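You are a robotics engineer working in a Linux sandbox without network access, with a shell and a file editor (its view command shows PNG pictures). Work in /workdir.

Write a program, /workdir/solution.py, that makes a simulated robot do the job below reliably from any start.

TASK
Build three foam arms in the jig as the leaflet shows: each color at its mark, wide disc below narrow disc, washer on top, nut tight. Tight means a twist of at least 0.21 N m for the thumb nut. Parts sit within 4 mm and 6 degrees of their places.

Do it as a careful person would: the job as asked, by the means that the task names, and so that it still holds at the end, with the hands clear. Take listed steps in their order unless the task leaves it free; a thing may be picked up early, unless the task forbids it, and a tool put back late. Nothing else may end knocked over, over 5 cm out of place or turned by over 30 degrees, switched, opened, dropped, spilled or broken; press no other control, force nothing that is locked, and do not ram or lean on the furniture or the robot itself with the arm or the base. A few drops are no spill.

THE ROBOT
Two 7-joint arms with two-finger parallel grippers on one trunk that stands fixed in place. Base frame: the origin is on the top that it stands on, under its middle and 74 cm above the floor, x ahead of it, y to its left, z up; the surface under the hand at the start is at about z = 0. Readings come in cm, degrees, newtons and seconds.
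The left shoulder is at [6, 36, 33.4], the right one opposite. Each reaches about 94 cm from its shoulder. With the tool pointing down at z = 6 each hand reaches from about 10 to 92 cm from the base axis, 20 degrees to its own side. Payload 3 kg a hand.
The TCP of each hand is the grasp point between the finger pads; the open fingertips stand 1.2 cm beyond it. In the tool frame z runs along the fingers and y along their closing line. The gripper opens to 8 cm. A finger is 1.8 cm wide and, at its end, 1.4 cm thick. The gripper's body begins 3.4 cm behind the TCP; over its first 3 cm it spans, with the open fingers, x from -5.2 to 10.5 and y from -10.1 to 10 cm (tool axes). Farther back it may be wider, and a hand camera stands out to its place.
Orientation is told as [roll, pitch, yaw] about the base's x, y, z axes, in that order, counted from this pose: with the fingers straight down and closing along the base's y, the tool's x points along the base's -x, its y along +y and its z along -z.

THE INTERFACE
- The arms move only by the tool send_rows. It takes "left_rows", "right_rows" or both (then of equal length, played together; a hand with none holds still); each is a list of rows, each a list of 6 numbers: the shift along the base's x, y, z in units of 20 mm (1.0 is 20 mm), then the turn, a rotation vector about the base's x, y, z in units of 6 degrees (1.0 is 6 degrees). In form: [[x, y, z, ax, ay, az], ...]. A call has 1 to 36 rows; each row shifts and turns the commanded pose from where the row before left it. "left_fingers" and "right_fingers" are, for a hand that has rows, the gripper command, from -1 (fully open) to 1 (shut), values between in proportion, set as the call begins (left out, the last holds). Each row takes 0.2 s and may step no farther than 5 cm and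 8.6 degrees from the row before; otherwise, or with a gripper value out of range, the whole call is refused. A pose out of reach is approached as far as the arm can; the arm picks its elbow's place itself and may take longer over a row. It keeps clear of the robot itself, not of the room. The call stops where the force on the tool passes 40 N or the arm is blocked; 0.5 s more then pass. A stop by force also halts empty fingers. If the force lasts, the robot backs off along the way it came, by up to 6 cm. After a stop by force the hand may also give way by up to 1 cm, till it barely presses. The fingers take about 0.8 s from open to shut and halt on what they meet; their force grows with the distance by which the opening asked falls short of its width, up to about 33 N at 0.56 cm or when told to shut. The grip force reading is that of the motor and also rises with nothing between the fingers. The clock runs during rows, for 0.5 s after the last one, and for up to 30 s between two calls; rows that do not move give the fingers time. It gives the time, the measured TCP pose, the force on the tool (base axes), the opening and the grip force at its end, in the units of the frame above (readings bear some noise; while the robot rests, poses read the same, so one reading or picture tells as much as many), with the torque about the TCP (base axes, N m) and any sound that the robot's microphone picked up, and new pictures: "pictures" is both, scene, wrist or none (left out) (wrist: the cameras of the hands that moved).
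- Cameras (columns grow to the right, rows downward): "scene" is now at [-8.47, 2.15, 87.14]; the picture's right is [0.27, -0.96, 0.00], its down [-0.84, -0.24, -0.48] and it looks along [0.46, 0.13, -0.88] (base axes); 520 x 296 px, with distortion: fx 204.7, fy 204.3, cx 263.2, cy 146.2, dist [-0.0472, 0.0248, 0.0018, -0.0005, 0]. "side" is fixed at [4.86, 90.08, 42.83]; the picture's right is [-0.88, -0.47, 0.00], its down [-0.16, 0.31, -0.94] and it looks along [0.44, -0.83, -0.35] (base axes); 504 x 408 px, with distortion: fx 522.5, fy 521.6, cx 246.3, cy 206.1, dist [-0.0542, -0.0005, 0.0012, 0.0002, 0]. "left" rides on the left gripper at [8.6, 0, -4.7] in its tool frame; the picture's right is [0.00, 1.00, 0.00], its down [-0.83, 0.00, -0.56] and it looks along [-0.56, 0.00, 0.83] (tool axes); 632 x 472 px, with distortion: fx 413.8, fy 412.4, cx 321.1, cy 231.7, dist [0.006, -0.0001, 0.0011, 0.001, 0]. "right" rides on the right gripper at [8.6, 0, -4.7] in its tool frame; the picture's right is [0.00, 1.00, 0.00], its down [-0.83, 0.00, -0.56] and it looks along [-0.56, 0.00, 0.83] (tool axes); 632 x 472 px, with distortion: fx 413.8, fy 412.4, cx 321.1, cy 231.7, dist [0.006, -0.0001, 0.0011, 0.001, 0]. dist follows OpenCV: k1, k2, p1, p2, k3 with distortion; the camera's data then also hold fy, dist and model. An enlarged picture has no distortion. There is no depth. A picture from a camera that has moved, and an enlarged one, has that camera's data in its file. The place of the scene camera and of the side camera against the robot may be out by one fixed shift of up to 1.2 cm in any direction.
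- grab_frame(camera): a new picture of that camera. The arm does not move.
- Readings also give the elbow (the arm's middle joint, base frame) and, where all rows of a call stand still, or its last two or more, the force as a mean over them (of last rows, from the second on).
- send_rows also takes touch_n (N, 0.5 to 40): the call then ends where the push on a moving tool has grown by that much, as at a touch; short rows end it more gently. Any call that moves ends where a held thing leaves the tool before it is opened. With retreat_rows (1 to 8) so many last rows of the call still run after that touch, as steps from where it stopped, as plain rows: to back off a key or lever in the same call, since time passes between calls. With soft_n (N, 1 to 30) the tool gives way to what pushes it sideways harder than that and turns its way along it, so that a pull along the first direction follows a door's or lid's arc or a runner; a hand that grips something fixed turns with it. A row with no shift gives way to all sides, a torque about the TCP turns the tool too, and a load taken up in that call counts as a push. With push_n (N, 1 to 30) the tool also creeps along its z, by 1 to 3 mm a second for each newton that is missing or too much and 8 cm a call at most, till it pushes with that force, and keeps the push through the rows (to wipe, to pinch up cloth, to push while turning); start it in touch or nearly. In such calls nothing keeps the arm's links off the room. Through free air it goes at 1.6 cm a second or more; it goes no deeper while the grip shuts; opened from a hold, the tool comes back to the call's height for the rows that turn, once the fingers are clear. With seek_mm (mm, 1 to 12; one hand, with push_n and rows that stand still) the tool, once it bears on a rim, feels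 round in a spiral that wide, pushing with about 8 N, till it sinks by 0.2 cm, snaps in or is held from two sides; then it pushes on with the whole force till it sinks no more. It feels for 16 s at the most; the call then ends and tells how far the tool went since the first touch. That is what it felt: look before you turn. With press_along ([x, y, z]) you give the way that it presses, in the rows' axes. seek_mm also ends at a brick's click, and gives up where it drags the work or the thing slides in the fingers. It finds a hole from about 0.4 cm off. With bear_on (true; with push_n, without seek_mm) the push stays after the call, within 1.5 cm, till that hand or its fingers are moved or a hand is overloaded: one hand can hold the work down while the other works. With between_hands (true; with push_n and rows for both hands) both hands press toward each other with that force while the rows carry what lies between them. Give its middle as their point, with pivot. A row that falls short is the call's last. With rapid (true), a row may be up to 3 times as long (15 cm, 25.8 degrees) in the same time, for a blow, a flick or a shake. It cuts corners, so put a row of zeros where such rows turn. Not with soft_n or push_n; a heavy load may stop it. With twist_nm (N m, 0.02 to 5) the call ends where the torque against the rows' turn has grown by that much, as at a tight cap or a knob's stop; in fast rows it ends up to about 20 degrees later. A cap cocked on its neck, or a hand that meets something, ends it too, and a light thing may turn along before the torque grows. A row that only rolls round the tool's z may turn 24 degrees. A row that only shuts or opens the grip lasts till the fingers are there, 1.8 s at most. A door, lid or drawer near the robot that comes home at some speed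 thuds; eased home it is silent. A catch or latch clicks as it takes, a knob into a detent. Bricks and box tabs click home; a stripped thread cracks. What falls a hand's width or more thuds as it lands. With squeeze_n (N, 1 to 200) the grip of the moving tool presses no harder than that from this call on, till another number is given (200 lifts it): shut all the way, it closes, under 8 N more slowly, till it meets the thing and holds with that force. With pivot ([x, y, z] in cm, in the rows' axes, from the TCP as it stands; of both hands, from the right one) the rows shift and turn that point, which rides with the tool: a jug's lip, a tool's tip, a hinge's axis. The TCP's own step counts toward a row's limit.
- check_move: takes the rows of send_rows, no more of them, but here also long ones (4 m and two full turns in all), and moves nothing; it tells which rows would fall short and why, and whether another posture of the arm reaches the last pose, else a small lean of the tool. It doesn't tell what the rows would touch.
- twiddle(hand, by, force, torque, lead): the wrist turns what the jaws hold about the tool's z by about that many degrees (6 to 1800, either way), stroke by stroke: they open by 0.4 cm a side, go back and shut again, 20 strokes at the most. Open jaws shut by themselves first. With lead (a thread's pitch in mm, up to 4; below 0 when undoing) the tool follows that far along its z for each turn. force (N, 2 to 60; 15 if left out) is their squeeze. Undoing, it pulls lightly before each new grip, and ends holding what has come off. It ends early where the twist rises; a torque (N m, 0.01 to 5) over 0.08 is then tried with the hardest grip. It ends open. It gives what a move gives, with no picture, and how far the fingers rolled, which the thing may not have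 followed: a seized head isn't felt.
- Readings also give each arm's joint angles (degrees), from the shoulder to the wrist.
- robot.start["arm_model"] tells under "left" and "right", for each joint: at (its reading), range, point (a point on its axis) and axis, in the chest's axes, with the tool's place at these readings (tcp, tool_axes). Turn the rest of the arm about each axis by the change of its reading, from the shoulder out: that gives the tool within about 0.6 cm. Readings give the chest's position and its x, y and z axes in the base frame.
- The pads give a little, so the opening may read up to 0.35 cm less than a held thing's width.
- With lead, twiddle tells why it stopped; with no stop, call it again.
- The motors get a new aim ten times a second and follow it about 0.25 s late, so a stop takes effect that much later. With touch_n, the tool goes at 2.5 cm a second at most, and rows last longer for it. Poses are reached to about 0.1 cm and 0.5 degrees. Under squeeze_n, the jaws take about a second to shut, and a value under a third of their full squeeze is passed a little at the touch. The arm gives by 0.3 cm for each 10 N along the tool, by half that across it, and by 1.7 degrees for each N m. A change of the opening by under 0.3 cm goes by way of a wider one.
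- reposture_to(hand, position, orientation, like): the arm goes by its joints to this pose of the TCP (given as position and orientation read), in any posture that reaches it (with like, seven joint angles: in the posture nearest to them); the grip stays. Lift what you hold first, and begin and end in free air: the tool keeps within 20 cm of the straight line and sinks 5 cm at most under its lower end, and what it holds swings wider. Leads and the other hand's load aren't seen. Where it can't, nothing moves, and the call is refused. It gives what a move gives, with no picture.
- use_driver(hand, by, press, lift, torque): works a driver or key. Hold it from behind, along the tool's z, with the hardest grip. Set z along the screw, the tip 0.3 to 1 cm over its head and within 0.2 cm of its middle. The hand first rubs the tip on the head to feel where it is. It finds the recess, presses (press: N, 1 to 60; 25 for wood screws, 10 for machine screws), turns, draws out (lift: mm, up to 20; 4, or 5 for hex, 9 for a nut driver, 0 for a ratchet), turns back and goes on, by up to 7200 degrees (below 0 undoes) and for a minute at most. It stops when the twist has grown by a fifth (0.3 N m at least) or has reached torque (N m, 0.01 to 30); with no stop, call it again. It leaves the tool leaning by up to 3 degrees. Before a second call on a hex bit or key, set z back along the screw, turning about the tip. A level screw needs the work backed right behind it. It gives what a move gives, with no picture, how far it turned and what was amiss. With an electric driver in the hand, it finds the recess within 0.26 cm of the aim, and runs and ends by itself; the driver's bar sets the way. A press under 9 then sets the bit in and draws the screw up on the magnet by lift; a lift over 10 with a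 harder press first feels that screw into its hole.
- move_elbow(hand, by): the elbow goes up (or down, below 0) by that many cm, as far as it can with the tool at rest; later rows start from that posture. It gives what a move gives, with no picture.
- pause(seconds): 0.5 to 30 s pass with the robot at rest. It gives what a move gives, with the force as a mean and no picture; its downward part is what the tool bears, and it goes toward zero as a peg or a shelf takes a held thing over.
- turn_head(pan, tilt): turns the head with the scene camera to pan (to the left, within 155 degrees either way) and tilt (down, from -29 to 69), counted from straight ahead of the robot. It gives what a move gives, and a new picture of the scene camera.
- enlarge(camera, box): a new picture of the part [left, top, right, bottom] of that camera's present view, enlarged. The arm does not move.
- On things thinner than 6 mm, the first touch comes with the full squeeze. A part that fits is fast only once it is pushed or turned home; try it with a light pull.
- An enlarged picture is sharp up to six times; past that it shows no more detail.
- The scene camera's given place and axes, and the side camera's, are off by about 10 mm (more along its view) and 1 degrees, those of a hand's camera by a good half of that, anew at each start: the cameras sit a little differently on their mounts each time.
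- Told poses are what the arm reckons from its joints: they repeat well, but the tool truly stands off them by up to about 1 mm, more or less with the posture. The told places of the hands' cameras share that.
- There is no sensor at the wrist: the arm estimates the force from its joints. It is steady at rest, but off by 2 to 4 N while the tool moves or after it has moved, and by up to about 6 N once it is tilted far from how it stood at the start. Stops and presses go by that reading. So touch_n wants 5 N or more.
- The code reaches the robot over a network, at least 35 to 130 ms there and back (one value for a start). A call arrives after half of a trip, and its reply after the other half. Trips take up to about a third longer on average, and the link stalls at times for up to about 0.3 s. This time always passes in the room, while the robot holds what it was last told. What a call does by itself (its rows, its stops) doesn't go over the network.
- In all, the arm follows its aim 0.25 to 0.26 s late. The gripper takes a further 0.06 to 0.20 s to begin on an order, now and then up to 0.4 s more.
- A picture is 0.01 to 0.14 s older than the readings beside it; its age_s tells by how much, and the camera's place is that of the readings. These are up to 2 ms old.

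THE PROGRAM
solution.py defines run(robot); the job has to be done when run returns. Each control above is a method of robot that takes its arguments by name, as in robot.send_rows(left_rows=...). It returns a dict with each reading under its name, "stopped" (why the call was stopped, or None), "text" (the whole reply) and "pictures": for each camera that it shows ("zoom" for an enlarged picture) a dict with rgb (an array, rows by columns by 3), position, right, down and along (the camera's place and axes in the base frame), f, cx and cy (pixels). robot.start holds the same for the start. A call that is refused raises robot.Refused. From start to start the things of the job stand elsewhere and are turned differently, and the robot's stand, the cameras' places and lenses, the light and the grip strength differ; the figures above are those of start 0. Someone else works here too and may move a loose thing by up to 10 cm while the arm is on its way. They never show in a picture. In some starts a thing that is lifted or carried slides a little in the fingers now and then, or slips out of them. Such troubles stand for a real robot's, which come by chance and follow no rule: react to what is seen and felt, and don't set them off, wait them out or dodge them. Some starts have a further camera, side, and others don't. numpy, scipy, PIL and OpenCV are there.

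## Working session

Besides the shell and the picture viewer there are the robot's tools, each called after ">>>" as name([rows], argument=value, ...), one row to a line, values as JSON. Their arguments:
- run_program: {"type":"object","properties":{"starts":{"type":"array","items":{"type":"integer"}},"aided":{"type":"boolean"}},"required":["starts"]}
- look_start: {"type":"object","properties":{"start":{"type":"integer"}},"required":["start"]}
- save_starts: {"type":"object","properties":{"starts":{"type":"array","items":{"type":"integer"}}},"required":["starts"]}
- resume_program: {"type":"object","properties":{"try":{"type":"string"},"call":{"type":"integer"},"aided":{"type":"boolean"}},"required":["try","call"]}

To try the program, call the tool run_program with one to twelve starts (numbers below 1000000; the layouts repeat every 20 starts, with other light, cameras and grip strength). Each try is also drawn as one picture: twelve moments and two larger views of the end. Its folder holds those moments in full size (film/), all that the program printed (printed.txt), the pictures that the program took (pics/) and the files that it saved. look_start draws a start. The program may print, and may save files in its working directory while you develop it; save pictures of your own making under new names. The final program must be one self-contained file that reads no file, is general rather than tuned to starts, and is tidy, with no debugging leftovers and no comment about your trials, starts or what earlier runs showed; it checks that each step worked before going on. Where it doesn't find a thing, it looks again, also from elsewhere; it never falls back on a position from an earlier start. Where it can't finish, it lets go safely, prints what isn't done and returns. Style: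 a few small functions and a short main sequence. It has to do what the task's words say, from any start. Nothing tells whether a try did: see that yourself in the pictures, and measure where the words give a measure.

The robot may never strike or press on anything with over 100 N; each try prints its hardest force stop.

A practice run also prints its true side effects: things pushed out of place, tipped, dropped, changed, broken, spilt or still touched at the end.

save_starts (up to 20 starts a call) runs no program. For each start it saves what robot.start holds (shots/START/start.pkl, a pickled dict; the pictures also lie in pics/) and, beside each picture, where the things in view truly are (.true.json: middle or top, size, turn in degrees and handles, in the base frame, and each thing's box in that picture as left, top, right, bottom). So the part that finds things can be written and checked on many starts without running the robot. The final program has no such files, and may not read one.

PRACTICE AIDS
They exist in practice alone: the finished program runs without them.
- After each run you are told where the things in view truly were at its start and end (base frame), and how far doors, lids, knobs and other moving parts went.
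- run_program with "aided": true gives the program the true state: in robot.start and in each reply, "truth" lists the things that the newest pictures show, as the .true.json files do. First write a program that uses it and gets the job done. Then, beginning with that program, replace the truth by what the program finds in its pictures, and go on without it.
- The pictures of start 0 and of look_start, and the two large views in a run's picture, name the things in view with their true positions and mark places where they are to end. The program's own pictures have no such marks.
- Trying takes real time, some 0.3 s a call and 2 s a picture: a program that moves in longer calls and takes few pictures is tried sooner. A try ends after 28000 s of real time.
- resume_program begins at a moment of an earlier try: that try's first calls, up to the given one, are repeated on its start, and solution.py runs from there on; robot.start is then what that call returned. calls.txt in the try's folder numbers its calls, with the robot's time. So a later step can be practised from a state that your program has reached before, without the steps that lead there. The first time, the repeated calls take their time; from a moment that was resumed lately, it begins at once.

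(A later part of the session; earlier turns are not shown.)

View /workdir/shots/0/pics/000_side.png

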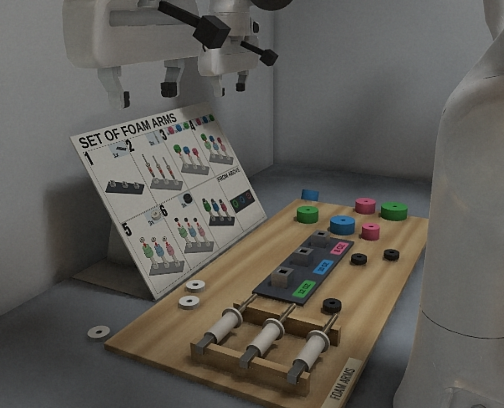

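```bash
cd /workdir; mkdir -p dev view; cat > dev/mont.py <<'E'
import cv2,numpy as np,json,glob,os
def mont(ims,cols):
    h=max(i.shape[0] for i in ims); w=max(i.shape[1] for i in ims)
    rows=(len(ims)+cols-1)//cols
    M=np.zeros((rows*h,cols*w,3),np.uint8)
    for k,i in enumerate(ims):
        M[k//cols*h:k//cols*h+i.shape[0],k%cols*w:k%cols*w+i.shape[1]]=i
    return M
if __name__=='__main__':
  for cam in ['scene','side']:
    ims=[]
    for s in range(20):
        f=f'shots/{s}/pics/000_{cam}.png'
        if os.path.exists(f):
            im=cv2.imread(f); cv2.putText(im,str(s),(5,25),0,0.9,(0,255,255),2); ims.append(im)
    cv2.imwrite(f'view/{cam}_a.png',mont(ims[:10],3)); cv2.imwrite(f'view/{cam}_b.png',mont(ims[10:],3))
E
python3 dev/mont.py
python3 - <<'E'
import json,pickle,glob
for s in range(20):
    T={}
    for f in glob.glob(f'shots/{s}/pics/*.true.json'):
        for t in json.load(open(f))['things']:
            T[(t['name'],tuple(t['centre']))]=t
    d=pickle.load(open(f'shots/{s}/start.pkl','rb'))
    print('==',s,d['left_position'],d['right_position'],d['head pan, tilt'],list(d['pictures']), d['chest position'])
    for k in sorted(T):
        t=T[k]
        print('   ',t['name'],t['centre'],t['size'],t['yaw'],t['tilt'],t['foot_top_z'], {a:b for a,b in t.items() if a not in('name','centre','size','yaw','tilt','foot_top_z','box')} or '')
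E
```

```text
== 0 [43.51, 41.69, 36.17] [61.24, -9.09, 30.02] [15.9, 61.2] ['scene', 'right', 'left', 'side'] [-0.01, 0.0, 33.41]
    arm spindle [24.0, 35.0, 3.6] [3.1, 3.1, 16.0] 89.0 90 [2.0, 5.2] 
    arm spindle [30.5, 35.0, 3.6] [3.1, 3.1, 16.0] 89.0 90 [2.0, 5.2] 
    arm spindle [37.0, 35.0, 3.6] [3.1, 3.1, 16.0] 89.0 90 [2.0, 5.2] 
    foam arm leaflet [63.0, 10.0, 13.3] [42.0, 19.3, 26.5] -90.0 0 [0.0, 26.5] 
    narrow blue foam disc [49.1, -26.7, 1.9] [4.2, 4.2, 2.5] -4.0 20 [-0.1, 3.8] 
    narrow green foam disc [44.0, -12.2, 2.5] [4.8, 4.8, 2.5] 88.0 0 [1.2, 3.7] 
    narrow pink foam disc [28.7, -8.6, 2.5] [3.6, 3.6, 2.5] -164.0 0 [1.2, 3.7] 
    thick washer [46.9, 30.7, 1.6] [3.2, 3.0, 0.8] 31.0 0 [1.2, 2.0] 
    thick washer [49.0, 25.7, 1.6] [3.2, 3.0, 0.8] 178.0 0 [1.2, 2.0] 
    thick washer [55.0, 42.7, 0.4] [3.2, 3.0, 0.8] -134.0 0 [0.0, 0.8] 
    thumb nut [22.4, -0.3, 1.9] [2.8, 2.8, 1.4] -176.0 0 [1.2, 2.6] 
    thumb nut [26.2, 22.2, 1.9] [2.8, 2.8, 1.4] -73.0 0 [1.2, 2.6] 
    thumb nut [27.3, 4.2, 1.9] [2.8, 2.8, 1.4] -32.0 0 [1.2, 2.6] 
    wide blue foam disc [35.0, -9.5, 2.5] [5.2, 5.2, 2.5] -90.0 0 [1.2, 3.7] 
    wide green foam disc [27.2, -22.8, 2.5] [5.8, 5.8, 2.5] 94.0 0 [1.2, 3.7] 
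    wide pink foam disc [34.0, -23.4, 2.5] [4.6, 4.6, 2.5] 92.0 0 [1.2, 3.7] 
== 1 [55.44, 37.97, 27.85] [57.81, -11.71, 33.81] [10.8, 64.5] ['scene', 'right', 'left', 'side'] [0.01, 0.01, 33.4]
    arm spindle [24.0, 30.0, 3.6] [3.1, 3.1, 16.0] 89.0 90 [2.0, 5.2] 
    arm spindle [30.5, 30.0, 3.6] [3.1, 3.1, 16.0] 89.0 90 [2.0, 5.2] 
    arm spindle [37.0, 30.0, 3.6] [3.1, 3.1, 16.0] 89.0 90 [2.0, 5.2] 
    foam arm leaflet [63.2, 5.7, 13.3] [42.0, 19.3, 26.5] -89.0 0 [0.0, 26.5] 
    narrow blue foam disc [40.5, -32.9, 1.3] [4.2, 4.2, 2.5] -31.0 0 [0.0, 2.5] 
    narrow green foam disc [45.0, -14.5, 2.5] [4.8, 4.8, 2.5] -90.0 0 [1.2, 3.7] 
    narrow pink foam disc [25.9, -17.8, 2.5] [3.6, 3.6, 2.5] 8.0 0 [1.2, 3.7] 
    thick washer [45.5, 28.4, 1.6] [3.2, 3.0, 0.8] -90.0 0 [1.2, 2.0] 
    thick washer [46.9, 13.8, 1.6] [3.2, 3.0, 0.8] 155.0 0 [1.2, 2.0] 
    thick washer [49.2, 34.1, 1.6] [3.2, 3.0, 0.8] -16.0 0 [1.2, 2.0] 
    thumb nut [21.9, 10.7, 1.9] [2.8, 2.8, 1.4] -166.0 0 [1.2, 2.6] 
    thumb nut [23.7, -9.1, 1.9] [2.8, 2.8, 1.4] -106.0 0 [1.2, 2.6] 
    thumb nut [24.0, 5.0, 1.9] [2.8, 2.8, 1.4] -90.0 0 [1.2, 2.6] 
    wide blue foam disc [36.2, -13.4, 2.5] [5.2, 5.2, 2.5] 73.0 0 [1.2, 3.7] 
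    wide green foam disc [23.1, -26.0, 2.5] [5.8, 5.8, 2.5] -35.0 0 [1.2, 3.7] 
    wide pink foam disc [35.0, -24.0, 2.5] [4.6, 4.6, 2.5] -90.0 0 [1.2, 3.7] 
== 2 [54.18, 29.91, 32.33] [45.26, -17.63, 32.16] [4.8, 66.0] ['scene', 'right', 'left', 'side'] [-0.0, 0.0, 33.39]
    arm spindle [19.0, 25.0, 3.6] [3.1, 3.1, 16.0] 89.0 90 [2.0, 5.2] 
    arm spindle [25.5, 25.0, 3.6] [3.1, 3.1, 16.0] 89.0 90 [2.0, 5.2] 
    arm spindle [32.0, 25.0, 3.6] [3.1, 3.1, 16.0] 89.0 90 [2.0, 5.2] 
    foam arm leaflet [58.2, 2.3, 13.3] [42.0, 19.3, 26.5] -91.0 0 [0.0, 26.5] 
    narrow blue foam disc [42.5, -26.8, 2.5] [4.2, 4.2, 2.5] -132.0 0 [1.2, 3.7] 
    narrow green foam disc [43.4, -16.2, 2.5] [4.8, 4.8, 2.5] 151.0 0 [1.2, 3.7] 
    narrow pink foam disc [23.0, -19.9, 2.5] [3.6, 3.6, 2.5] -14.0 0 [1.2, 3.7] 
    thick washer [38.0, 26.6, 1.6] [3.2, 3.0, 0.8] 14.0 0 [1.2, 2.0] 
    thick washer [41.9, 33.4, 1.6] [3.2, 3.0, 0.8] -75.0 0 [1.2, 2.0] 
    thick washer [42.1, 10.0, 1.6] [3.2, 3.0, 0.8] 4.0 0 [1.2, 2.0] 
    thumb nut [16.8, 2.0, 1.9] [2.8, 2.8, 1.4] 54.0 0 [1.2, 2.6] 
    thumb nut [19.0, 7.5, 1.9] [2.8, 2.8, 1.4] -90.0 0 [1.2, 2.6] 
    thumb nut [19.8, -12.3, 1.9] [2.8, 2.8, 1.4] 21.0 0 [1.2, 2.6] 
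    wide blue foam disc [32.7, -21.8, 2.5] [5.2, 5.2, 2.5] -172.0 0 [1.2, 3.7] 
    wide green foam disc [23.0, -38.4, 1.3] [5.8, 5.8, 2.5] 67.0 0 [0.0, 2.5] 
    wide pink foam disc [28.2, -30.9, 2.5] [4.6, 4.6, 2.5] -4.0 0 [1.2, 3.7] 
== 3 [54.64, 22.43, 30.94] [56.12, -25.48, 34.23] [5.8, 60.5] ['scene', 'right', 'left', 'side'] [0.0, 0.0, 33.4]
    arm spindle [24.0, 25.0, 3.6] [3.1, 3.1, 16.0] 89.0 90 [2.0, 5.2] 
    arm spindle [30.5, 25.0, 3.6] [3.1, 3.1, 16.0] 89.0 90 [2.0, 5.2] 
    arm spindle [37.0, 25.0, 3.6] [3.1, 3.1, 16.0] 89.0 90 [2.0, 5.2] 
    foam arm leaflet [63.7, -2.0, 13.3] [42.0, 19.3, 26.5] -90.0 0 [0.0, 26.5] 
    narrow blue foam disc [46.3, -37.0, 1.8] [4.2, 4.2, 2.5] 152.0 18 [-0.2, 3.9] 
    narrow green foam disc [47.5, -22.2, 2.5] [4.8, 4.8, 2.5] -136.0 0 [1.2, 3.7] 
    narrow pink foam disc [23.1, -19.8, 2.5] [3.6, 3.6, 2.5] -76.0 0 [1.2, 3.7] 
    thick washer [42.2, 23.0, 1.6] [3.2, 3.0, 0.8] 123.0 0 [1.2, 2.0] 
    thick washer [48.7, 24.7, 1.6] [3.2, 3.0, 0.8] -127.0 0 [1.2, 2.0] 
    thick washer [49.5, 14.9, 1.6] [3.2, 3.0, 0.8] 17.0 0 [1.2, 2.0] 
    thumb nut [23.5, 10.6, 1.9] [2.8, 2.8, 1.4] 71.0 0 [1.2, 2.6] 
    thumb nut [26.4, 5.3, 1.9] [2.8, 2.8, 1.4] 97.0 0 [1.2, 2.6] 
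    thumb nut [27.3, -7.1, 1.9] [2.8, 2.8, 1.4] 134.0 0 [1.2, 2.6] 
    wide blue foam disc [31.9, -17.5, 2.5] [5.2, 5.2, 2.5] -90.0 0 [1.2, 3.7] 
    wide green foam disc [23.9, -32.0, 2.5] [5.8, 5.8, 2.5] -112.0 0 [1.2, 3.7] 
    wide pink foam disc [34.8, -36.9, 1.9] [4.6, 4.6, 2.5] -88.0 18 [0.0, 3.8] 
== 4 [49.17, 28.11, 33.23] [59.71, -23.04, 30.16] [-2.4, 64.9] ['scene', 'right', 'left', 'side'] [0.01, 0.0, 33.4]
    arm spindle [19.0, 25.0, 3.6] [3.1, 3.1, 16.0] 89.0 90 [2.0, 5.2] 
    arm spindle [25.5, 25.0, 3.6] [3.1, 3.1, 16.0] 89.0 90 [2.0, 5.2] 
    arm spindle [32.0, 25.0, 3.6] [3.1, 3.1, 16.0] 89.0 90 [2.0, 5.2] 
    foam arm leaflet [58.0, 0.0, 13.3] [42.0, 19.3, 26.5] -90.0 0 [0.0, 26.5] 
    narrow blue foam disc [43.2, -27.2, 2.5] [4.2, 4.2, 2.5] -63.0 0 [1.2, 3.7] 
    narrow green foam disc [39.4, -11.3, 2.5] [4.8, 4.8, 2.5] -45.0 0 [1.2, 3.7] 
    narrow pink foam disc [23.0, -19.7, 2.5] [3.6, 3.6, 2.5] 146.0 0 [1.2, 3.7] 
    thick washer [43.3, 22.7, 1.6] [3.2, 3.0, 0.8] 150.0 0 [1.2, 2.0] 
    thick washer [44.6, 15.2, 1.6] [3.2, 3.0, 0.8] -69.0 0 [1.2, 2.0] 
    thick washer [44.8, 31.4, 1.6] [3.2, 3.0, 0.8] 155.0 0 [1.2, 2.0] 
    thumb nut [17.9, -5.1, 1.9] [2.8, 2.8, 1.4] -100.0 0 [1.2, 2.6] 
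    thumb nut [19.0, 0.0, 1.9] [2.8, 2.8, 1.4] -90.0 0 [1.2, 2.6] 
    thumb nut [19.0, 7.5, 1.9] [2.8, 2.8, 1.4] -90.0 0 [1.2, 2.6] 
    wide blue foam disc [31.5, -17.8, 2.5] [5.2, 5.2, 2.5] -99.0 0 [1.2, 3.7] 
    wide green foam disc [23.3, -38.0, 1.3] [5.8, 5.8, 2.5] -113.0 0 [0.0, 2.5] 
    wide pink foam disc [34.9, -29.0, 2.5] [4.6, 4.6, 2.5] -110.0 0 [1.2, 3.7] 
== 5 [53.07, 35.58, 26.06] [63.75, -27.44, 28.09] [6.3, 61.2] ['scene', 'right', 'left', 'side'] [-0.01, 0.0, 33.39]
    arm spindle [24.0, 30.0, 3.6] [3.1, 3.1, 16.0] 89.0 90 [2.0, 5.2] 
    arm spindle [30.5, 30.0, 3.6] [3.1, 3.1, 16.0] 89.0 90 [2.0, 5.2] 
    arm spindle [37.0, 30.0, 3.6] [3.1, 3.1, 16.0] 89.0 90 [2.0, 5.2] 
    foam arm leaflet [63.4, 4.9, 13.3] [42.0, 19.3, 26.5] -89.0 0 [0.0, 26.5] 
    narrow blue foam disc [49.3, -31.9, 1.9] [4.2, 4.2, 2.5] -82.0 19 [-0.1, 3.8] 
    narrow green foam disc [49.4, -17.6, 2.5] [4.8, 4.8, 2.5] -97.0 0 [1.2, 3.7] 
    narrow pink foam disc [29.6, -16.2, 2.5] [3.6, 3.6, 2.5] -169.0 0 [1.2, 3.7] 
    thick washer [43.4, 32.2, 1.6] [3.2, 3.0, 0.8] 2.0 0 [1.2, 2.0] 
    thick washer [48.4, 23.5, 1.6] [3.2, 3.0, 0.8] -29.0 0 [1.2, 2.0] 
    thick washer [51.5, 35.9, 1.6] [3.2, 3.0, 0.8] -66.0 0 [1.2, 2.0] 
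    thumb nut [22.1, 5.5, 1.9] [2.8, 2.8, 1.4] -90.0 0 [1.2, 2.6] 
    thumb nut [26.5, 1.1, 1.9] [2.8, 2.8, 1.4] 108.0 0 [1.2, 2.6] 
    thumb nut [26.8, 12.1, 1.9] [2.8, 2.8, 1.4] 120.0 0 [1.2, 2.6] 
    wide blue foam disc [37.0, -14.3, 2.5] [5.2, 5.2, 2.5] -176.0 0 [1.2, 3.7] 
    wide green foam disc [30.1, -23.9, 2.5] [5.8, 5.8, 2.5] 177.0 0 [1.2, 3.7] 
    wide pink foam disc [35.8, -32.7, 1.3] [4.6, 4.6, 2.5] -35.0 0 [0.0, 2.5] 
== 6 [46.36, 23.35, 31.21] [63.23, -18.96, 28.62] [0.2, 62.9] ['scene', 'right', 'left', 'side'] [0.0, -0.01, 33.39]
    arm spindle [24.0, 30.0, 3.6] [3.1, 3.1, 16.0] 89.0 90 [2.0, 5.2] 
    arm spindle [30.5, 30.0, 3.6] [3.1, 3.1, 16.0] 89.0 90 [2.0, 5.2] 
    arm spindle [37.0, 30.0, 3.6] [3.1, 3.1, 16.0] 89.0 90 [2.0, 5.2] 
    foam arm leaflet [63.4, 9.5, 13.3] [42.0, 19.3, 26.5] -89.0 0 [0.0, 26.5] 
    narrow blue foam disc [48.8, -28.6, 2.5] [4.2, 4.2, 2.5] -49.0 0 [1.2, 3.7] 
    narrow green foam disc [44.0, -15.0, 2.5] [4.8, 4.8, 2.5] -173.0 0 [1.2, 3.7] 
    narrow pink foam disc [21.5, -9.3, 2.5] [3.6, 3.6, 2.5] 47.0 0 [1.2, 3.7] 
    thick washer [45.2, 37.8, 1.6] [3.2, 3.0, 0.8] 170.0 0 [1.2, 2.0] 
    thick washer [49.2, 16.9, 1.6] [3.2, 3.0, 0.8] 178.0 0 [1.2, 2.0] 
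    thick washer [49.2, 21.9, 1.6] [3.2, 3.0, 0.8] 2.0 0 [1.2, 2.0] 
    thumb nut [21.5, 9.9, 1.9] [2.8, 2.8, 1.4] -122.0 0 [1.2, 2.6] 
    thumb nut [26.7, 7.1, 1.9] [2.8, 2.8, 1.4] -36.0 0 [1.2, 2.6] 
    thumb nut [26.8, -0.8, 1.9] [2.8, 2.8, 1.4] 34.0 0 [1.2, 2.6] 
    wide blue foam disc [36.0, -15.6, 2.5] [5.2, 5.2, 2.5] 77.0 0 [1.2, 3.7] 
    wide green foam disc [24.2, -24.7, 2.5] [5.8, 5.8, 2.5] -123.0 0 [1.2, 3.7] 
    wide pink foam disc [33.0, -30.8, 2.2] [4.6, 4.6, 2.5] -4.0 28 [-0.1, 4.4] 
== 7 [47.38, 29.79, 29.09] [52.08, -18.74, 34.17] [10.2, 64.1] ['scene', 'right', 'left', 'side'] [0.02, -0.0, 33.41]
    arm spindle [24.0, 30.0, 3.6] [3.1, 3.1, 16.0] 89.0 90 [2.0, 5.2] 
    arm spindle [30.5, 30.0, 3.6] [3.1, 3.1, 16.0] 89.0 90 [2.0, 5.2] 
    arm spindle [37.0, 30.0, 3.6] [3.1, 3.1, 16.0] 89.0 90 [2.0, 5.2] 
    foam arm leaflet [63.6, 3.9, 13.3] [42.0, 19.3, 26.5] -91.0 0 [0.0, 26.5] 
    narrow blue foam disc [43.7, -28.9, 2.5] [4.2, 4.2, 2.5] 33.0 0 [1.2, 3.7] 
    narrow green foam disc [44.0, -15.8, 2.5] [4.8, 4.8, 2.5] 87.0 0 [1.2, 3.7] 
    narrow pink foam disc [21.7, -8.1, 2.5] [3.6, 3.6, 2.5] 20.0 0 [1.2, 3.7] 
    thick washer [42.9, 24.2, 1.6] [3.2, 3.0, 0.8] -172.0 0 [1.2, 2.0] 
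    thick washer [44.3, 38.8, 1.6] [3.2, 3.0, 0.8] 83.0 0 [1.2, 2.0] 
    thick washer [49.1, 29.0, 1.6] [3.2, 3.0, 0.8] 3.0 0 [1.2, 2.0] 
    thumb nut [23.0, 7.1, 1.9] [2.8, 2.8, 1.4] 14.0 0 [1.2, 2.6] 
    thumb nut [25.2, 0.9, 1.9] [2.8, 2.8, 1.4] -92.0 0 [1.2, 2.6] 
    thumb nut [27.8, 8.7, 1.9] [2.8, 2.8, 1.4] -176.0 0 [1.2, 2.6] 
    wide blue foam disc [35.0, -14.5, 2.5] [5.2, 5.2, 2.5] -90.0 0 [1.2, 3.7] 
    wide green foam disc [21.3, -21.9, 2.5] [5.8, 5.8, 2.5] 47.0 0 [1.2, 3.7] 
    wide pink foam disc [33.7, -27.2, 2.5] [4.6, 4.6, 2.5] -76.0 0 [1.2, 3.7] 
== 8 [59.4, 30.59, 35.08] [60.25, -15.91, 30.93] [-7.4, 62.8] ['scene', 'right', 'left', 'side'] [0.02, -0.0, 33.39]
    arm spindle [24.0, 30.0, 3.6] [3.1, 3.1, 16.0] 89.0 90 [2.0, 5.2] 
    arm spindle [30.5, 30.0, 3.6] [3.1, 3.1, 16.0] 89.0 90 [2.0, 5.2] 
    arm spindle [37.0, 30.0, 3.6] [3.1, 3.1, 16.0] 89.0 90 [2.0, 5.2] 
    foam arm leaflet [63.0, 5.0, 13.3] [42.0, 19.3, 26.5] -90.0 0 [0.0, 26.5] 
    narrow blue foam disc [51.6, -25.2, 2.5] [4.2, 4.2, 2.5] 101.0 0 [1.2, 3.7] 
    narrow green foam disc [45.0, -14.5, 2.5] [4.8, 4.8, 2.5] -90.0 0 [1.2, 3.7] 
    narrow pink foam disc [26.3, -10.1, 2.5] [3.6, 3.6, 2.5] -134.0 0 [1.2, 3.7] 
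    thick washer [43.9, 22.8, 1.6] [3.2, 3.0, 0.8] 102.0 0 [1.2, 2.0] 
    thick washer [49.8, 25.6, 1.6] [3.2, 3.0, 0.8] -6.0 0 [1.2, 2.0] 
    thick washer [55.1, 30.9, 0.4] [3.2, 3.0, 0.8] -179.0 0 [0.0, 0.8] 
    thumb nut [22.1, 3.9, 1.9] [2.8, 2.8, 1.4] 126.0 0 [1.2, 2.6] 
    thumb nut [24.0, -2.5, 1.9] [2.8, 2.8, 1.4] -90.0 0 [1.2, 2.6] 
    thumb nut [26.9, 10.3, 1.9] [2.8, 2.8, 1.4] -13.0 0 [1.2, 2.6] 
    wide blue foam disc [38.4, -17.4, 2.5] [5.2, 5.2, 2.5] 86.0 0 [1.2, 3.7] 
    wide green foam disc [26.8, -22.6, 2.5] [5.8, 5.8, 2.5] -178.0 0 [1.2, 3.7] 
    wide pink foam disc [32.3, -32.6, 1.3] [4.6, 4.6, 2.5] 141.0 0 [0.0, 2.5] 
== 9 [46.81, 33.11, 31.04] [55.44, -7.76, 27.0] [-1.3, 62.1] ['scene', 'right', 'left', 'side'] [-0.01, -0.01, 33.39]
    arm spindle [24.0, 30.0, 3.6] [3.1, 3.1, 16.0] 89.0 90 [2.0, 5.2] 
    arm spindle [30.5, 30.0, 3.6] [3.1, 3.1, 16.0] 89.0 90 [2.0, 5.2] 
    arm spindle [37.0, 30.0, 3.6] [3.1, 3.1, 16.0] 89.0 90 [2.0, 5.2] 
    foam arm leaflet [63.9, 5.8, 13.3] [42.0, 19.3, 26.5] -90.0 0 [0.0, 26.5] 
    narrow blue foam disc [50.9, -25.4, 2.5] [4.2, 4.2, 2.5] -116.0 0 [1.2, 3.7] 
    narrow green foam disc [44.9, -17.1, 2.5] [4.8, 4.8, 2.5] -134.0 0 [1.2, 3.7] 
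    narrow pink foam disc [23.4, -9.8, 2.5] [3.6, 3.6, 2.5] -119.0 0 [1.2, 3.7] 
    thick washer [45.5, 21.8, 1.6] [3.2, 3.0, 0.8] -90.0 0 [1.2, 2.0] 
    thick washer [49.8, 29.4, 1.6] [3.2, 3.0, 0.8] -63.0 0 [1.2, 2.0] 
    thick washer [51.8, 38.5, 1.6] [3.2, 3.0, 0.8] 81.0 0 [1.2, 2.0] 
    thumb nut [23.5, 1.2, 1.9] [2.8, 2.8, 1.4] 25.0 0 [1.2, 2.6] 
    thumb nut [23.7, 15.9, 1.9] [2.8, 2.8, 1.4] -27.0 0 [1.2, 2.6] 
    thumb nut [24.4, 8.1, 1.9] [2.8, 2.8, 1.4] -16.0 0 [1.2, 2.6] 
    wide blue foam disc [32.9, -15.9, 2.5] [5.2, 5.2, 2.5] 14.0 0 [1.2, 3.7] 
    wide green foam disc [27.3, -28.6, 2.5] [5.8, 5.8, 2.5] 51.0 0 [1.2, 3.7] 
    wide pink foam disc [38.3, -28.1, 2.5] [4.6, 4.6, 2.5] -176.0 0 [1.2, 3.7] 
== 10 [53.13, 22.34, 27.22] [53.65, -19.71, 33.69] [2.4, 64.0] ['scene', 'right', 'left', 'side'] [0.01, 0.02, 33.39]
    arm spindle [19.0, 25.0, 3.6] [3.1, 3.1, 16.0] 89.0 90 [2.0, 5.2] 
    arm spindle [25.5, 25.0, 3.6] [3.1, 3.1, 16.0] 89.0 90 [2.0, 5.2] 
    arm spindle [32.0, 25.0, 3.6] [3.1, 3.1, 16.0] 89.0 90 [2.0, 5.2] 
    foam arm leaflet [58.0, 0.0, 13.3] [42.0, 19.3, 26.5] -90.0 0 [0.0, 26.5] 
    narrow blue foam disc [46.2, -32.5, 2.5] [4.2, 4.2, 2.5] -87.0 0 [1.2, 3.7] 
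    narrow green foam disc [40.7, -16.0, 2.5] [4.8, 4.8, 2.5] -175.0 0 [1.2, 3.7] 
    narrow pink foam disc [20.7, -15.4, 2.5] [3.6, 3.6, 2.5] -176.0 0 [1.2, 3.7] 
    thick washer [38.1, 10.4, 1.6] [3.2, 3.0, 0.8] -23.0 0 [1.2, 2.0] 
    thick washer [38.3, 35.4, 1.4] [3.2, 3.0, 0.8] 143.0 45 [-0.4, 3.2] 
    thick washer [38.8, 19.5, 1.6] [3.2, 3.0, 0.8] 31.0 0 [1.2, 2.0] 
    thumb nut [19.0, 7.5, 1.9] [2.8, 2.8, 1.4] -90.0 0 [1.2, 2.6] 
    thumb nut [21.5, -8.4, 1.9] [2.8, 2.8, 1.4] 147.0 0 [1.2, 2.6] 
    thumb nut [21.5, 2.4, 1.9] [2.8, 2.8, 1.4] -26.0 0 [1.2, 2.6] 
    wide blue foam disc [34.1, -20.0, 2.5] [5.2, 5.2, 2.5] 4.0 0 [1.2, 3.7] 
    wide green foam disc [22.5, -29.9, 2.5] [5.8, 5.8, 2.5] 100.0 0 [1.2, 3.7] 
    wide pink foam disc [33.4, -33.8, 2.5] [4.6, 4.6, 2.5] -72.0 0 [1.2, 3.7] 
== 11 [47.33, 24.62, 29.85] [59.23, -9.33, 26.42] [-2.5, 63.0] ['scene', 'right', 'left', 'side'] [0.01, 0.01, 33.41]
    arm spindle [24.0, 30.0, 3.6] [3.1, 3.1, 16.0] 89.0 90 [2.0, 5.2] 
    arm spindle [30.5, 30.0, 3.6] [3.1, 3.1, 16.0] 89.0 90 [2.0, 5.2] 
    arm spindle [37.0, 30.0, 3.6] [3.1, 3.1, 16.0] 89.0 90 [2.0, 5.2] 
    foam arm leaflet [63.0, 5.0, 13.3] [42.0, 19.3, 26.5] -90.0 0 [0.0, 26.5] 
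    narrow blue foam disc [49.8, -29.5, 2.5] [4.2, 4.2, 2.5] 36.0 0 [1.2, 3.7] 
    narrow green foam disc [44.6, -10.2, 2.5] [4.8, 4.8, 2.5] 31.0 0 [1.2, 3.7] 
    narrow pink foam disc [22.2, -10.0, 2.5] [3.6, 3.6, 2.5] 158.0 0 [1.2, 3.7] 
    thick washer [42.3, 38.9, 1.6] [3.2, 3.0, 0.8] 136.0 0 [1.2, 2.0] 
    thick washer [48.1, 23.2, 1.6] [3.2, 3.0, 0.8] 75.0 0 [1.2, 2.0] 
    thick washer [55.5, 34.6, 0.4] [3.2, 3.0, 0.8] 72.0 0 [0.0, 0.8] 
    thumb nut [23.0, 14.4, 1.9] [2.8, 2.8, 1.4] 76.0 0 [1.2, 2.6] 
    thumb nut [23.7, 8.2, 1.9] [2.8, 2.8, 1.4] 10.0 0 [1.2, 2.6] 
    thumb nut [24.8, -0.7, 1.9] [2.8, 2.8, 1.4] 54.0 0 [1.2, 2.6] 
    wide blue foam disc [31.9, -17.9, 2.5] [5.2, 5.2, 2.5] -1.0 0 [1.2, 3.7] 
    wide green foam disc [25.0, -24.0, 2.5] [5.8, 5.8, 2.5] -90.0 0 [1.2, 3.7] 
    wide pink foam disc [36.8, -25.6, 2.5] [4.6, 4.6, 2.5] 2.0 0 [1.2, 3.7] 
== 12 [53.45, 12.62, 35.57] [58.11, -36.96, 34.48] [-2.0, 63.0] ['scene', 'right', 'left', 'side'] [0.01, 0.02, 33.41]
    arm spindle [24.0, 20.0, 3.6] [3.1, 3.1, 16.0] 89.0 90 [2.0, 5.2] 
    arm spindle [30.5, 20.0, 3.6] [3.1, 3.1, 16.0] 89.0 90 [2.0, 5.2] 
    arm spindle [37.0, 20.0, 3.6] [3.1, 3.1, 16.0] 89.0 90 [2.0, 5.2] 
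    foam arm leaflet [63.0, -5.0, 13.3] [42.0, 19.3, 26.5] -90.0 0 [0.0, 26.5] 
    narrow blue foam disc [43.0, -33.9, 2.5] [4.2, 4.2, 2.5] -172.0 0 [1.2, 3.7] 
    narrow green foam disc [48.6, -22.2, 2.5] [4.8, 4.8, 2.5] -164.0 0 [1.2, 3.7] 
    narrow pink foam disc [30.3, -27.5, 2.5] [3.6, 3.6, 2.5] -42.0 0 [1.2, 3.7] 
    thick washer [44.3, 7.0, 1.6] [3.2, 3.0, 0.8] 14.0 0 [1.2, 2.0] 
    thick washer [44.8, 19.8, 1.6] [3.2, 3.0, 0.8] -136.0 0 [1.2, 2.0] 
    thick washer [48.3, 29.5, 1.6] [3.2, 3.0, 0.8] 100.0 0 [1.2, 2.0] 
    thumb nut [24.0, -19.1, 1.9] [2.8, 2.8, 1.4] -37.0 0 [1.2, 2.6] 
    thumb nut [25.1, 4.5, 1.9] [2.8, 2.8, 1.4] -93.0 0 [1.2, 2.6] 
    thumb nut [27.0, -5.8, 1.9] [2.8, 2.8, 1.4] -38.0 0 [1.2, 2.6] 
    wide blue foam disc [37.3, -22.6, 2.5] [5.2, 5.2, 2.5] 85.0 0 [1.2, 3.7] 
    wide green foam disc [21.7, -36.7, 2.5] [5.8, 5.8, 2.5] -62.0 0 [1.2, 3.7] 
    wide pink foam disc [33.1, -39.5, 2.5] [4.6, 4.6, 2.5] 15.0 0 [1.2, 3.7] 
== 13 [49.48, 20.88, 33.49] [60.98, -13.42, 27.97] [11.8, 62.8] ['scene', 'right', 'left', 'side'] [0.01, -0.02, 33.39]
    arm spindle [24.0, 30.0, 3.6] [3.1, 3.1, 16.0] 89.0 90 [2.0, 5.2] 
    arm spindle [30.5, 30.0, 3.6] [3.1, 3.1, 16.0] 89.0 90 [2.0, 5.2] 
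    arm spindle [37.0, 30.0, 3.6] [3.1, 3.1, 16.0] 89.0 90 [2.0, 5.2] 
    foam arm leaflet [63.0, 5.0, 13.3] [42.0, 19.3, 26.5] -90.0 0 [0.0, 26.5] 
    narrow blue foam disc [50.6, -28.0, 2.5] [4.2, 4.2, 2.5] -161.0 0 [1.2, 3.7] 
    narrow green foam disc [44.6, -9.3, 2.5] [4.8, 4.8, 2.5] 10.0 0 [1.2, 3.7] 
    narrow pink foam disc [25.1, -12.7, 2.5] [3.6, 3.6, 2.5] -130.0 0 [1.2, 3.7] 
    thick washer [43.6, 16.0, 1.6] [3.2, 3.0, 0.8] -5.0 0 [1.2, 2.0] 
    thick washer [49.2, 28.5, 1.6] [3.2, 3.0, 0.8] -108.0 0 [1.2, 2.0] 
    thick washer [55.9, 31.6, 0.4] [3.2, 3.0, 0.8] 164.0 0 [0.0, 0.8] 
    thumb nut [24.4, 10.0, 1.9] [2.8, 2.8, 1.4] -14.0 0 [1.2, 2.6] 
    thumb nut [26.1, -6.6, 1.9] [2.8, 2.8, 1.4] 18.0 0 [1.2, 2.6] 
    thumb nut [26.3, -1.5, 1.9] [2.8, 2.8, 1.4] 53.0 0 [1.2, 2.6] 
    wide blue foam disc [35.0, -14.5, 2.5] [5.2, 5.2, 2.5] -90.0 0 [1.2, 3.7] 
    wide green foam disc [23.6, -27.1, 2.5] [5.8, 5.8, 2.5] 79.0 0 [1.2, 3.7] 
    wide pink foam disc [34.8, -27.9, 2.5] [4.6, 4.6, 2.5] 39.0 0 [1.2, 3.7] 
== 14 [44.76, 33.96, 34.49] [53.67, -15.89, 27.76] [-4.5, 60.7] ['scene', 'right', 'left', 'side'] [0.01, 0.0, 33.41]
    arm spindle [24.0, 30.0, 3.6] [3.1, 3.1, 16.0] 89.0 90 [2.0, 5.2] 
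    arm spindle [30.5, 30.0, 3.6] [3.1, 3.1, 16.0] 89.0 90 [2.0, 5.2] 
    arm spindle [37.0, 30.0, 3.6] [3.1, 3.1, 16.0] 89.0 90 [2.0, 5.2] 
    foam arm leaflet [63.0, 5.0, 13.3] [42.0, 19.3, 26.5] -90.0 0 [0.0, 26.5] 
    narrow blue foam disc [42.1, -23.3, 2.5] [4.2, 4.2, 2.5] 147.0 0 [1.2, 3.7] 
    narrow green foam disc [45.2, -7.2, 2.5] [4.8, 4.8, 2.5] -76.0 0 [1.2, 3.7] 
    narrow pink foam disc [23.5, -11.4, 2.5] [3.6, 3.6, 2.5] -156.0 0 [1.2, 3.7] 
    thick washer [42.7, 38.5, 1.6] [3.2, 3.0, 0.8] -18.0 0 [1.2, 2.0] 
    thick washer [43.9, 21.7, 1.6] [3.2, 3.0, 0.8] -107.0 0 [1.2, 2.0] 
    thick washer [50.2, 27.9, 1.6] [3.2, 3.0, 0.8] -84.0 0 [1.2, 2.0] 
    thumb nut [22.2, 0.4, 1.9] [2.8, 2.8, 1.4] -35.0 0 [1.2, 2.6] 
    thumb nut [24.0, 5.0, 1.9] [2.8, 2.8, 1.4] -90.0 0 [1.2, 2.6] 
    thumb nut [24.8, 18.5, 1.9] [2.8, 2.8, 1.4] -73.0 0 [1.2, 2.6] 
    wide blue foam disc [35.0, -14.5, 2.5] [5.2, 5.2, 2.5] -90.0 0 [1.2, 3.7] 
    wide green foam disc [24.4, -29.3, 2.5] [5.8, 5.8, 2.5] 83.0 0 [1.2, 3.7] 
    wide pink foam disc [34.1, -29.1, 2.5] [4.6, 4.6, 2.5] 26.0 0 [1.2, 3.7] 
== 15 [47.53, 25.74, 35.71] [64.43, -21.07, 27.7] [-3.7, 62.2] ['scene', 'right', 'left', 'side'] [-0.0, -0.0, 33.39]
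    arm spindle [24.0, 30.0, 3.6] [3.1, 3.1, 16.0] 89.0 90 [2.0, 5.2] 
    arm spindle [30.5, 30.0, 3.6] [3.1, 3.1, 16.0] 89.0 90 [2.0, 5.2] 
    arm spindle [37.0, 30.0, 3.6] [3.1, 3.1, 16.0] 89.0 90 [2.0, 5.2] 
    foam arm leaflet [63.6, 6.7, 13.3] [42.0, 19.3, 26.5] -91.0 0 [0.0, 26.5] 
    narrow blue foam disc [48.8, -28.3, 2.5] [4.2, 4.2, 2.5] -118.0 0 [1.2, 3.7] 
    narrow green foam disc [47.0, -14.2, 2.5] [4.8, 4.8, 2.5] 28.0 0 [1.2, 3.7] 
    narrow pink foam disc [23.0, -15.7, 2.5] [3.6, 3.6, 2.5] 140.0 0 [1.2, 3.7] 
    thick washer [43.0, 26.9, 1.6] [3.2, 3.0, 0.8] -162.0 0 [1.2, 2.0] 
    thick washer [45.3, 18.3, 1.6] [3.2, 3.0, 0.8] -52.0 0 [1.2, 2.0] 
    thick washer [56.3, 34.6, 0.4] [3.2, 3.0, 0.8] -86.0 0 [0.0, 0.8] 
    thumb nut [21.9, 14.8, 1.9] [2.8, 2.8, 1.4] 15.0 0 [1.2, 2.6] 
    thumb nut [23.5, 2.2, 1.9] [2.8, 2.8, 1.4] 35.0 0 [1.2, 2.6] 
    thumb nut [24.0, -9.0, 1.9] [2.8, 2.8, 1.4] 166.0 0 [1.2, 2.6] 
    wide blue foam disc [36.3, -14.9, 2.5] [5.2, 5.2, 2.5] -74.0 0 [1.2, 3.7] 
    wide green foam disc [25.7, -29.4, 2.5] [5.8, 5.8, 2.5] 67.0 0 [1.2, 3.7] 
    wide pink foam disc [34.9, -26.3, 2.5] [4.6, 4.6, 2.5] -179.0 0 [1.2, 3.7] 
== 16 [49.13, 34.59, 32.53] [60.59, -13.85, 28.88] [2.2, 63.7] ['scene', 'right', 'left', 'side'] [-0.01, 0.01, 33.39]
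    arm spindle [24.0, 30.0, 3.6] [3.1, 3.1, 16.0] 89.0 90 [2.0, 5.2] 
    arm spindle [30.5, 30.0, 3.6] [3.1, 3.1, 16.0] 89.0 90 [2.0, 5.2] 
    arm spindle [37.0, 30.0, 3.6] [3.1, 3.1, 16.0] 89.0 90 [2.0, 5.2] 
    foam arm leaflet [63.6, 2.3, 13.3] [42.0, 19.3, 26.5] -90.0 0 [0.0, 26.5] 
    narrow blue foam disc [49.3, -27.0, 2.5] [4.2, 4.2, 2.5] 175.0 0 [1.2, 3.7] 
    narrow green foam disc [47.7, -18.0, 2.5] [4.8, 4.8, 2.5] 162.0 0 [1.2, 3.7] 
    narrow pink foam disc [31.2, -13.5, 2.5] [3.6, 3.6, 2.5] -112.0 0 [1.2, 3.7] 
    thick washer [42.1, 37.4, 1.6] [3.2, 3.0, 0.8] -31.0 0 [1.2, 2.0] 
    thick washer [45.5, 28.4, 1.6] [3.2, 3.0, 0.8] -90.0 0 [1.2, 2.0] 
    thick washer [48.8, 15.6, 1.6] [3.2, 3.0, 0.8] 106.0 0 [1.2, 2.0] 
    thumb nut [21.3, 4.6, 1.9] [2.8, 2.8, 1.4] 19.0 0 [1.2, 2.6] 
    thumb nut [22.1, -11.1, 1.9] [2.8, 2.8, 1.4] -56.0 0 [1.2, 2.6] 
    thumb nut [26.4, 11.8, 1.9] [2.8, 2.8, 1.4] -22.0 0 [1.2, 2.6] 
    wide blue foam disc [37.7, -13.4, 2.5] [5.2, 5.2, 2.5] 98.0 0 [1.2, 3.7] 
    wide green foam disc [24.1, -32.6, 1.9] [5.8, 5.8, 2.5] -127.0 13 [-0.3, 4.0] 
    wide pink foam disc [35.8, -32.3, 1.8] [4.6, 4.6, 2.5] 3.0 16 [0.0, 3.7] 
== 17 [48.45, 47.34, 35.46] [60.43, 2.6, 35.89] [23.2, 64.1] ['scene', 'right', 'left', 'side'] [0.01, -0.0, 33.39]
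    arm spindle [24.0, 40.0, 3.6] [3.1, 3.1, 16.0] 89.0 90 [2.0, 5.2] 
    arm spindle [30.5, 40.0, 3.6] [3.1, 3.1, 16.0] 89.0 90 [2.0, 5.2] 
    arm spindle [37.0, 40.0, 3.6] [3.1, 3.1, 16.0] 89.0 90 [2.0, 5.2] 
    foam arm leaflet [63.0, 15.0, 13.3] [42.0, 19.3, 26.5] -90.0 0 [0.0, 26.5] 
    narrow blue foam disc [51.3, -13.3, 2.5] [4.2, 4.2, 2.5] 19.0 0 [1.2, 3.7] 
    narrow green foam disc [44.1, 1.1, 2.5] [4.8, 4.8, 2.5] -156.0 0 [1.2, 3.7] 
    narrow pink foam disc [23.4, -7.3, 2.5] [3.6, 3.6, 2.5] 110.0 0 [1.2, 3.7] 
    thick washer [43.3, 44.0, 1.6] [3.2, 3.0, 0.8] 20.0 0 [1.2, 2.0] 
    thick washer [45.5, 31.8, 1.6] [3.2, 3.0, 0.8] -90.0 0 [1.2, 2.0] 
    thick washer [47.1, 36.7, 1.6] [3.2, 3.0, 0.8] 26.0 0 [1.2, 2.0] 
    thumb nut [22.1, 25.9, 1.9] [2.8, 2.8, 1.4] 40.0 0 [1.2, 2.6] 
    thumb nut [24.0, 7.5, 1.9] [2.8, 2.8, 1.4] -90.0 0 [1.2, 2.6] 
    thumb nut [24.0, 15.0, 1.9] [2.8, 2.8, 1.4] -90.0 0 [1.2, 2.6] 
    wide blue foam disc [35.0, -4.5, 2.5] [5.2, 5.2, 2.5] -90.0 0 [1.2, 3.7] 
    wide green foam disc [22.5, -21.2, 2.1] [5.8, 5.8, 2.5] -165.0 19 [-0.2, 4.4] 
    wide pink foam disc [33.6, -19.9, 2.5] [4.6, 4.6, 2.5] -19.0 0 [1.2, 3.7] 
== 18 [52.87, 25.86, 34.75] [55.31, -21.32, 28.26] [-8.2, 63.3] ['scene', 'right', 'left', 'side'] [-0.0, 0.01, 33.4]
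    arm spindle [24.0, 25.0, 3.6] [3.1, 3.1, 16.0] 89.0 90 [2.0, 5.2] 
    arm spindle [30.5, 25.0, 3.6] [3.1, 3.1, 16.0] 89.0 90 [2.0, 5.2] 
    arm spindle [37.0, 25.0, 3.6] [3.1, 3.1, 16.0] 89.0 90 [2.0, 5.2] 
    foam arm leaflet [63.0, 0.0, 13.3] [42.0, 19.3, 26.5] -90.0 0 [0.0, 26.5] 
    narrow blue foam disc [43.3, -32.8, 2.5] [4.2, 4.2, 2.5] 43.0 0 [1.2, 3.7] 
    narrow green foam disc [47.3, -18.2, 2.5] [4.8, 4.8, 2.5] 56.0 0 [1.2, 3.7] 
    narrow pink foam disc [22.9, -20.1, 2.5] [3.6, 3.6, 2.5] -121.0 0 [1.2, 3.7] 
    thick washer [43.1, 18.2, 1.6] [3.2, 3.0, 0.8] 31.0 0 [1.2, 2.0] 
    thick washer [45.5, 23.4, 1.6] [3.2, 3.0, 0.8] -90.0 0 [1.2, 2.0] 
    thick washer [48.5, 30.8, 1.6] [3.2, 3.0, 0.8] 129.0 0 [1.2, 2.0] 
    thumb nut [22.4, -8.2, 1.9] [2.8, 2.8, 1.4] 176.0 0 [1.2, 2.6] 
    thumb nut [24.0, 0.0, 1.9] [2.8, 2.8, 1.4] -90.0 0 [1.2, 2.6] 
    thumb nut [25.6, 4.9, 1.9] [2.8, 2.8, 1.4] 37.0 0 [1.2, 2.6] 
    wide blue foam disc [33.6, -21.6, 2.5] [5.2, 5.2, 2.5] -64.0 0 [1.2, 3.7] 
    wide green foam disc [25.7, -34.0, 2.5] [5.8, 5.8, 2.5] 71.0 0 [1.2, 3.7] 
    wide pink foam disc [35.0, -29.0, 2.5] [4.6, 4.6, 2.5] -90.0 0 [1.2, 3.7] 
== 19 [51.84, 29.08, 34.41] [58.14, -21.07, 26.2] [12.6, 63.0] ['scene', 'right', 'left', 'side'] [0.01, 0.02, 33.4]
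    arm spindle [24.0, 30.0, 3.6] [3.1, 3.1, 16.0] 89.0 90 [2.0, 5.2] 
    arm spindle [30.5, 30.0, 3.6] [3.1, 3.1, 16.0] 89.0 90 [2.0, 5.2] 
    arm spindle [37.0, 30.0, 3.6] [3.1, 3.1, 16.0] 89.0 90 [2.0, 5.2] 
    foam arm leaflet [63.0, 5.0, 13.3] [42.0, 19.3, 26.5] -90.0 0 [0.0, 26.5] 
    narrow blue foam disc [47.5, -32.7, 1.3] [4.2, 4.2, 2.5] 38.0 0 [0.0, 2.5] 
    narrow green foam disc [47.5, -17.0, 2.5] [4.8, 4.8, 2.5] 5.0 0 [1.2, 3.7] 
    narrow pink foam disc [25.5, -9.6, 2.5] [3.6, 3.6, 2.5] -107.0 0 [1.2, 3.7] 
    thick washer [43.1, 14.9, 1.6] [3.2, 3.0, 0.8] -27.0 0 [1.2, 2.0] 
    thick washer [47.1, 38.3, 1.6] [3.2, 3.0, 0.8] 99.0 0 [1.2, 2.0] 
    thick washer [52.4, 29.7, 1.4] [3.2, 3.0, 0.8] -90.0 44 [0.0, 2.7] 
    thumb nut [21.7, -3.4, 1.9] [2.8, 2.8, 1.4] -83.0 0 [1.2, 2.6] 
    thumb nut [25.8, 10.1, 1.9] [2.8, 2.8, 1.4] -112.0 0 [1.2, 2.6] 
    thumb nut [27.0, 4.4, 1.9] [2.8, 2.8, 1.4] -148.0 0 [1.2, 2.6] 
    wide blue foam disc [33.5, -16.2, 2.5] [5.2, 5.2, 2.5] 1.0 0 [1.2, 3.7] 
    wide green foam disc [29.7, -30.7, 2.3] [5.8, 5.8, 2.5] 36.0 23 [-0.5, 5.0] 
    wide pink foam disc [38.9, -24.4, 2.5] [4.6, 4.6, 2.5] 0.0 0 [1.2, 3.7] 
```

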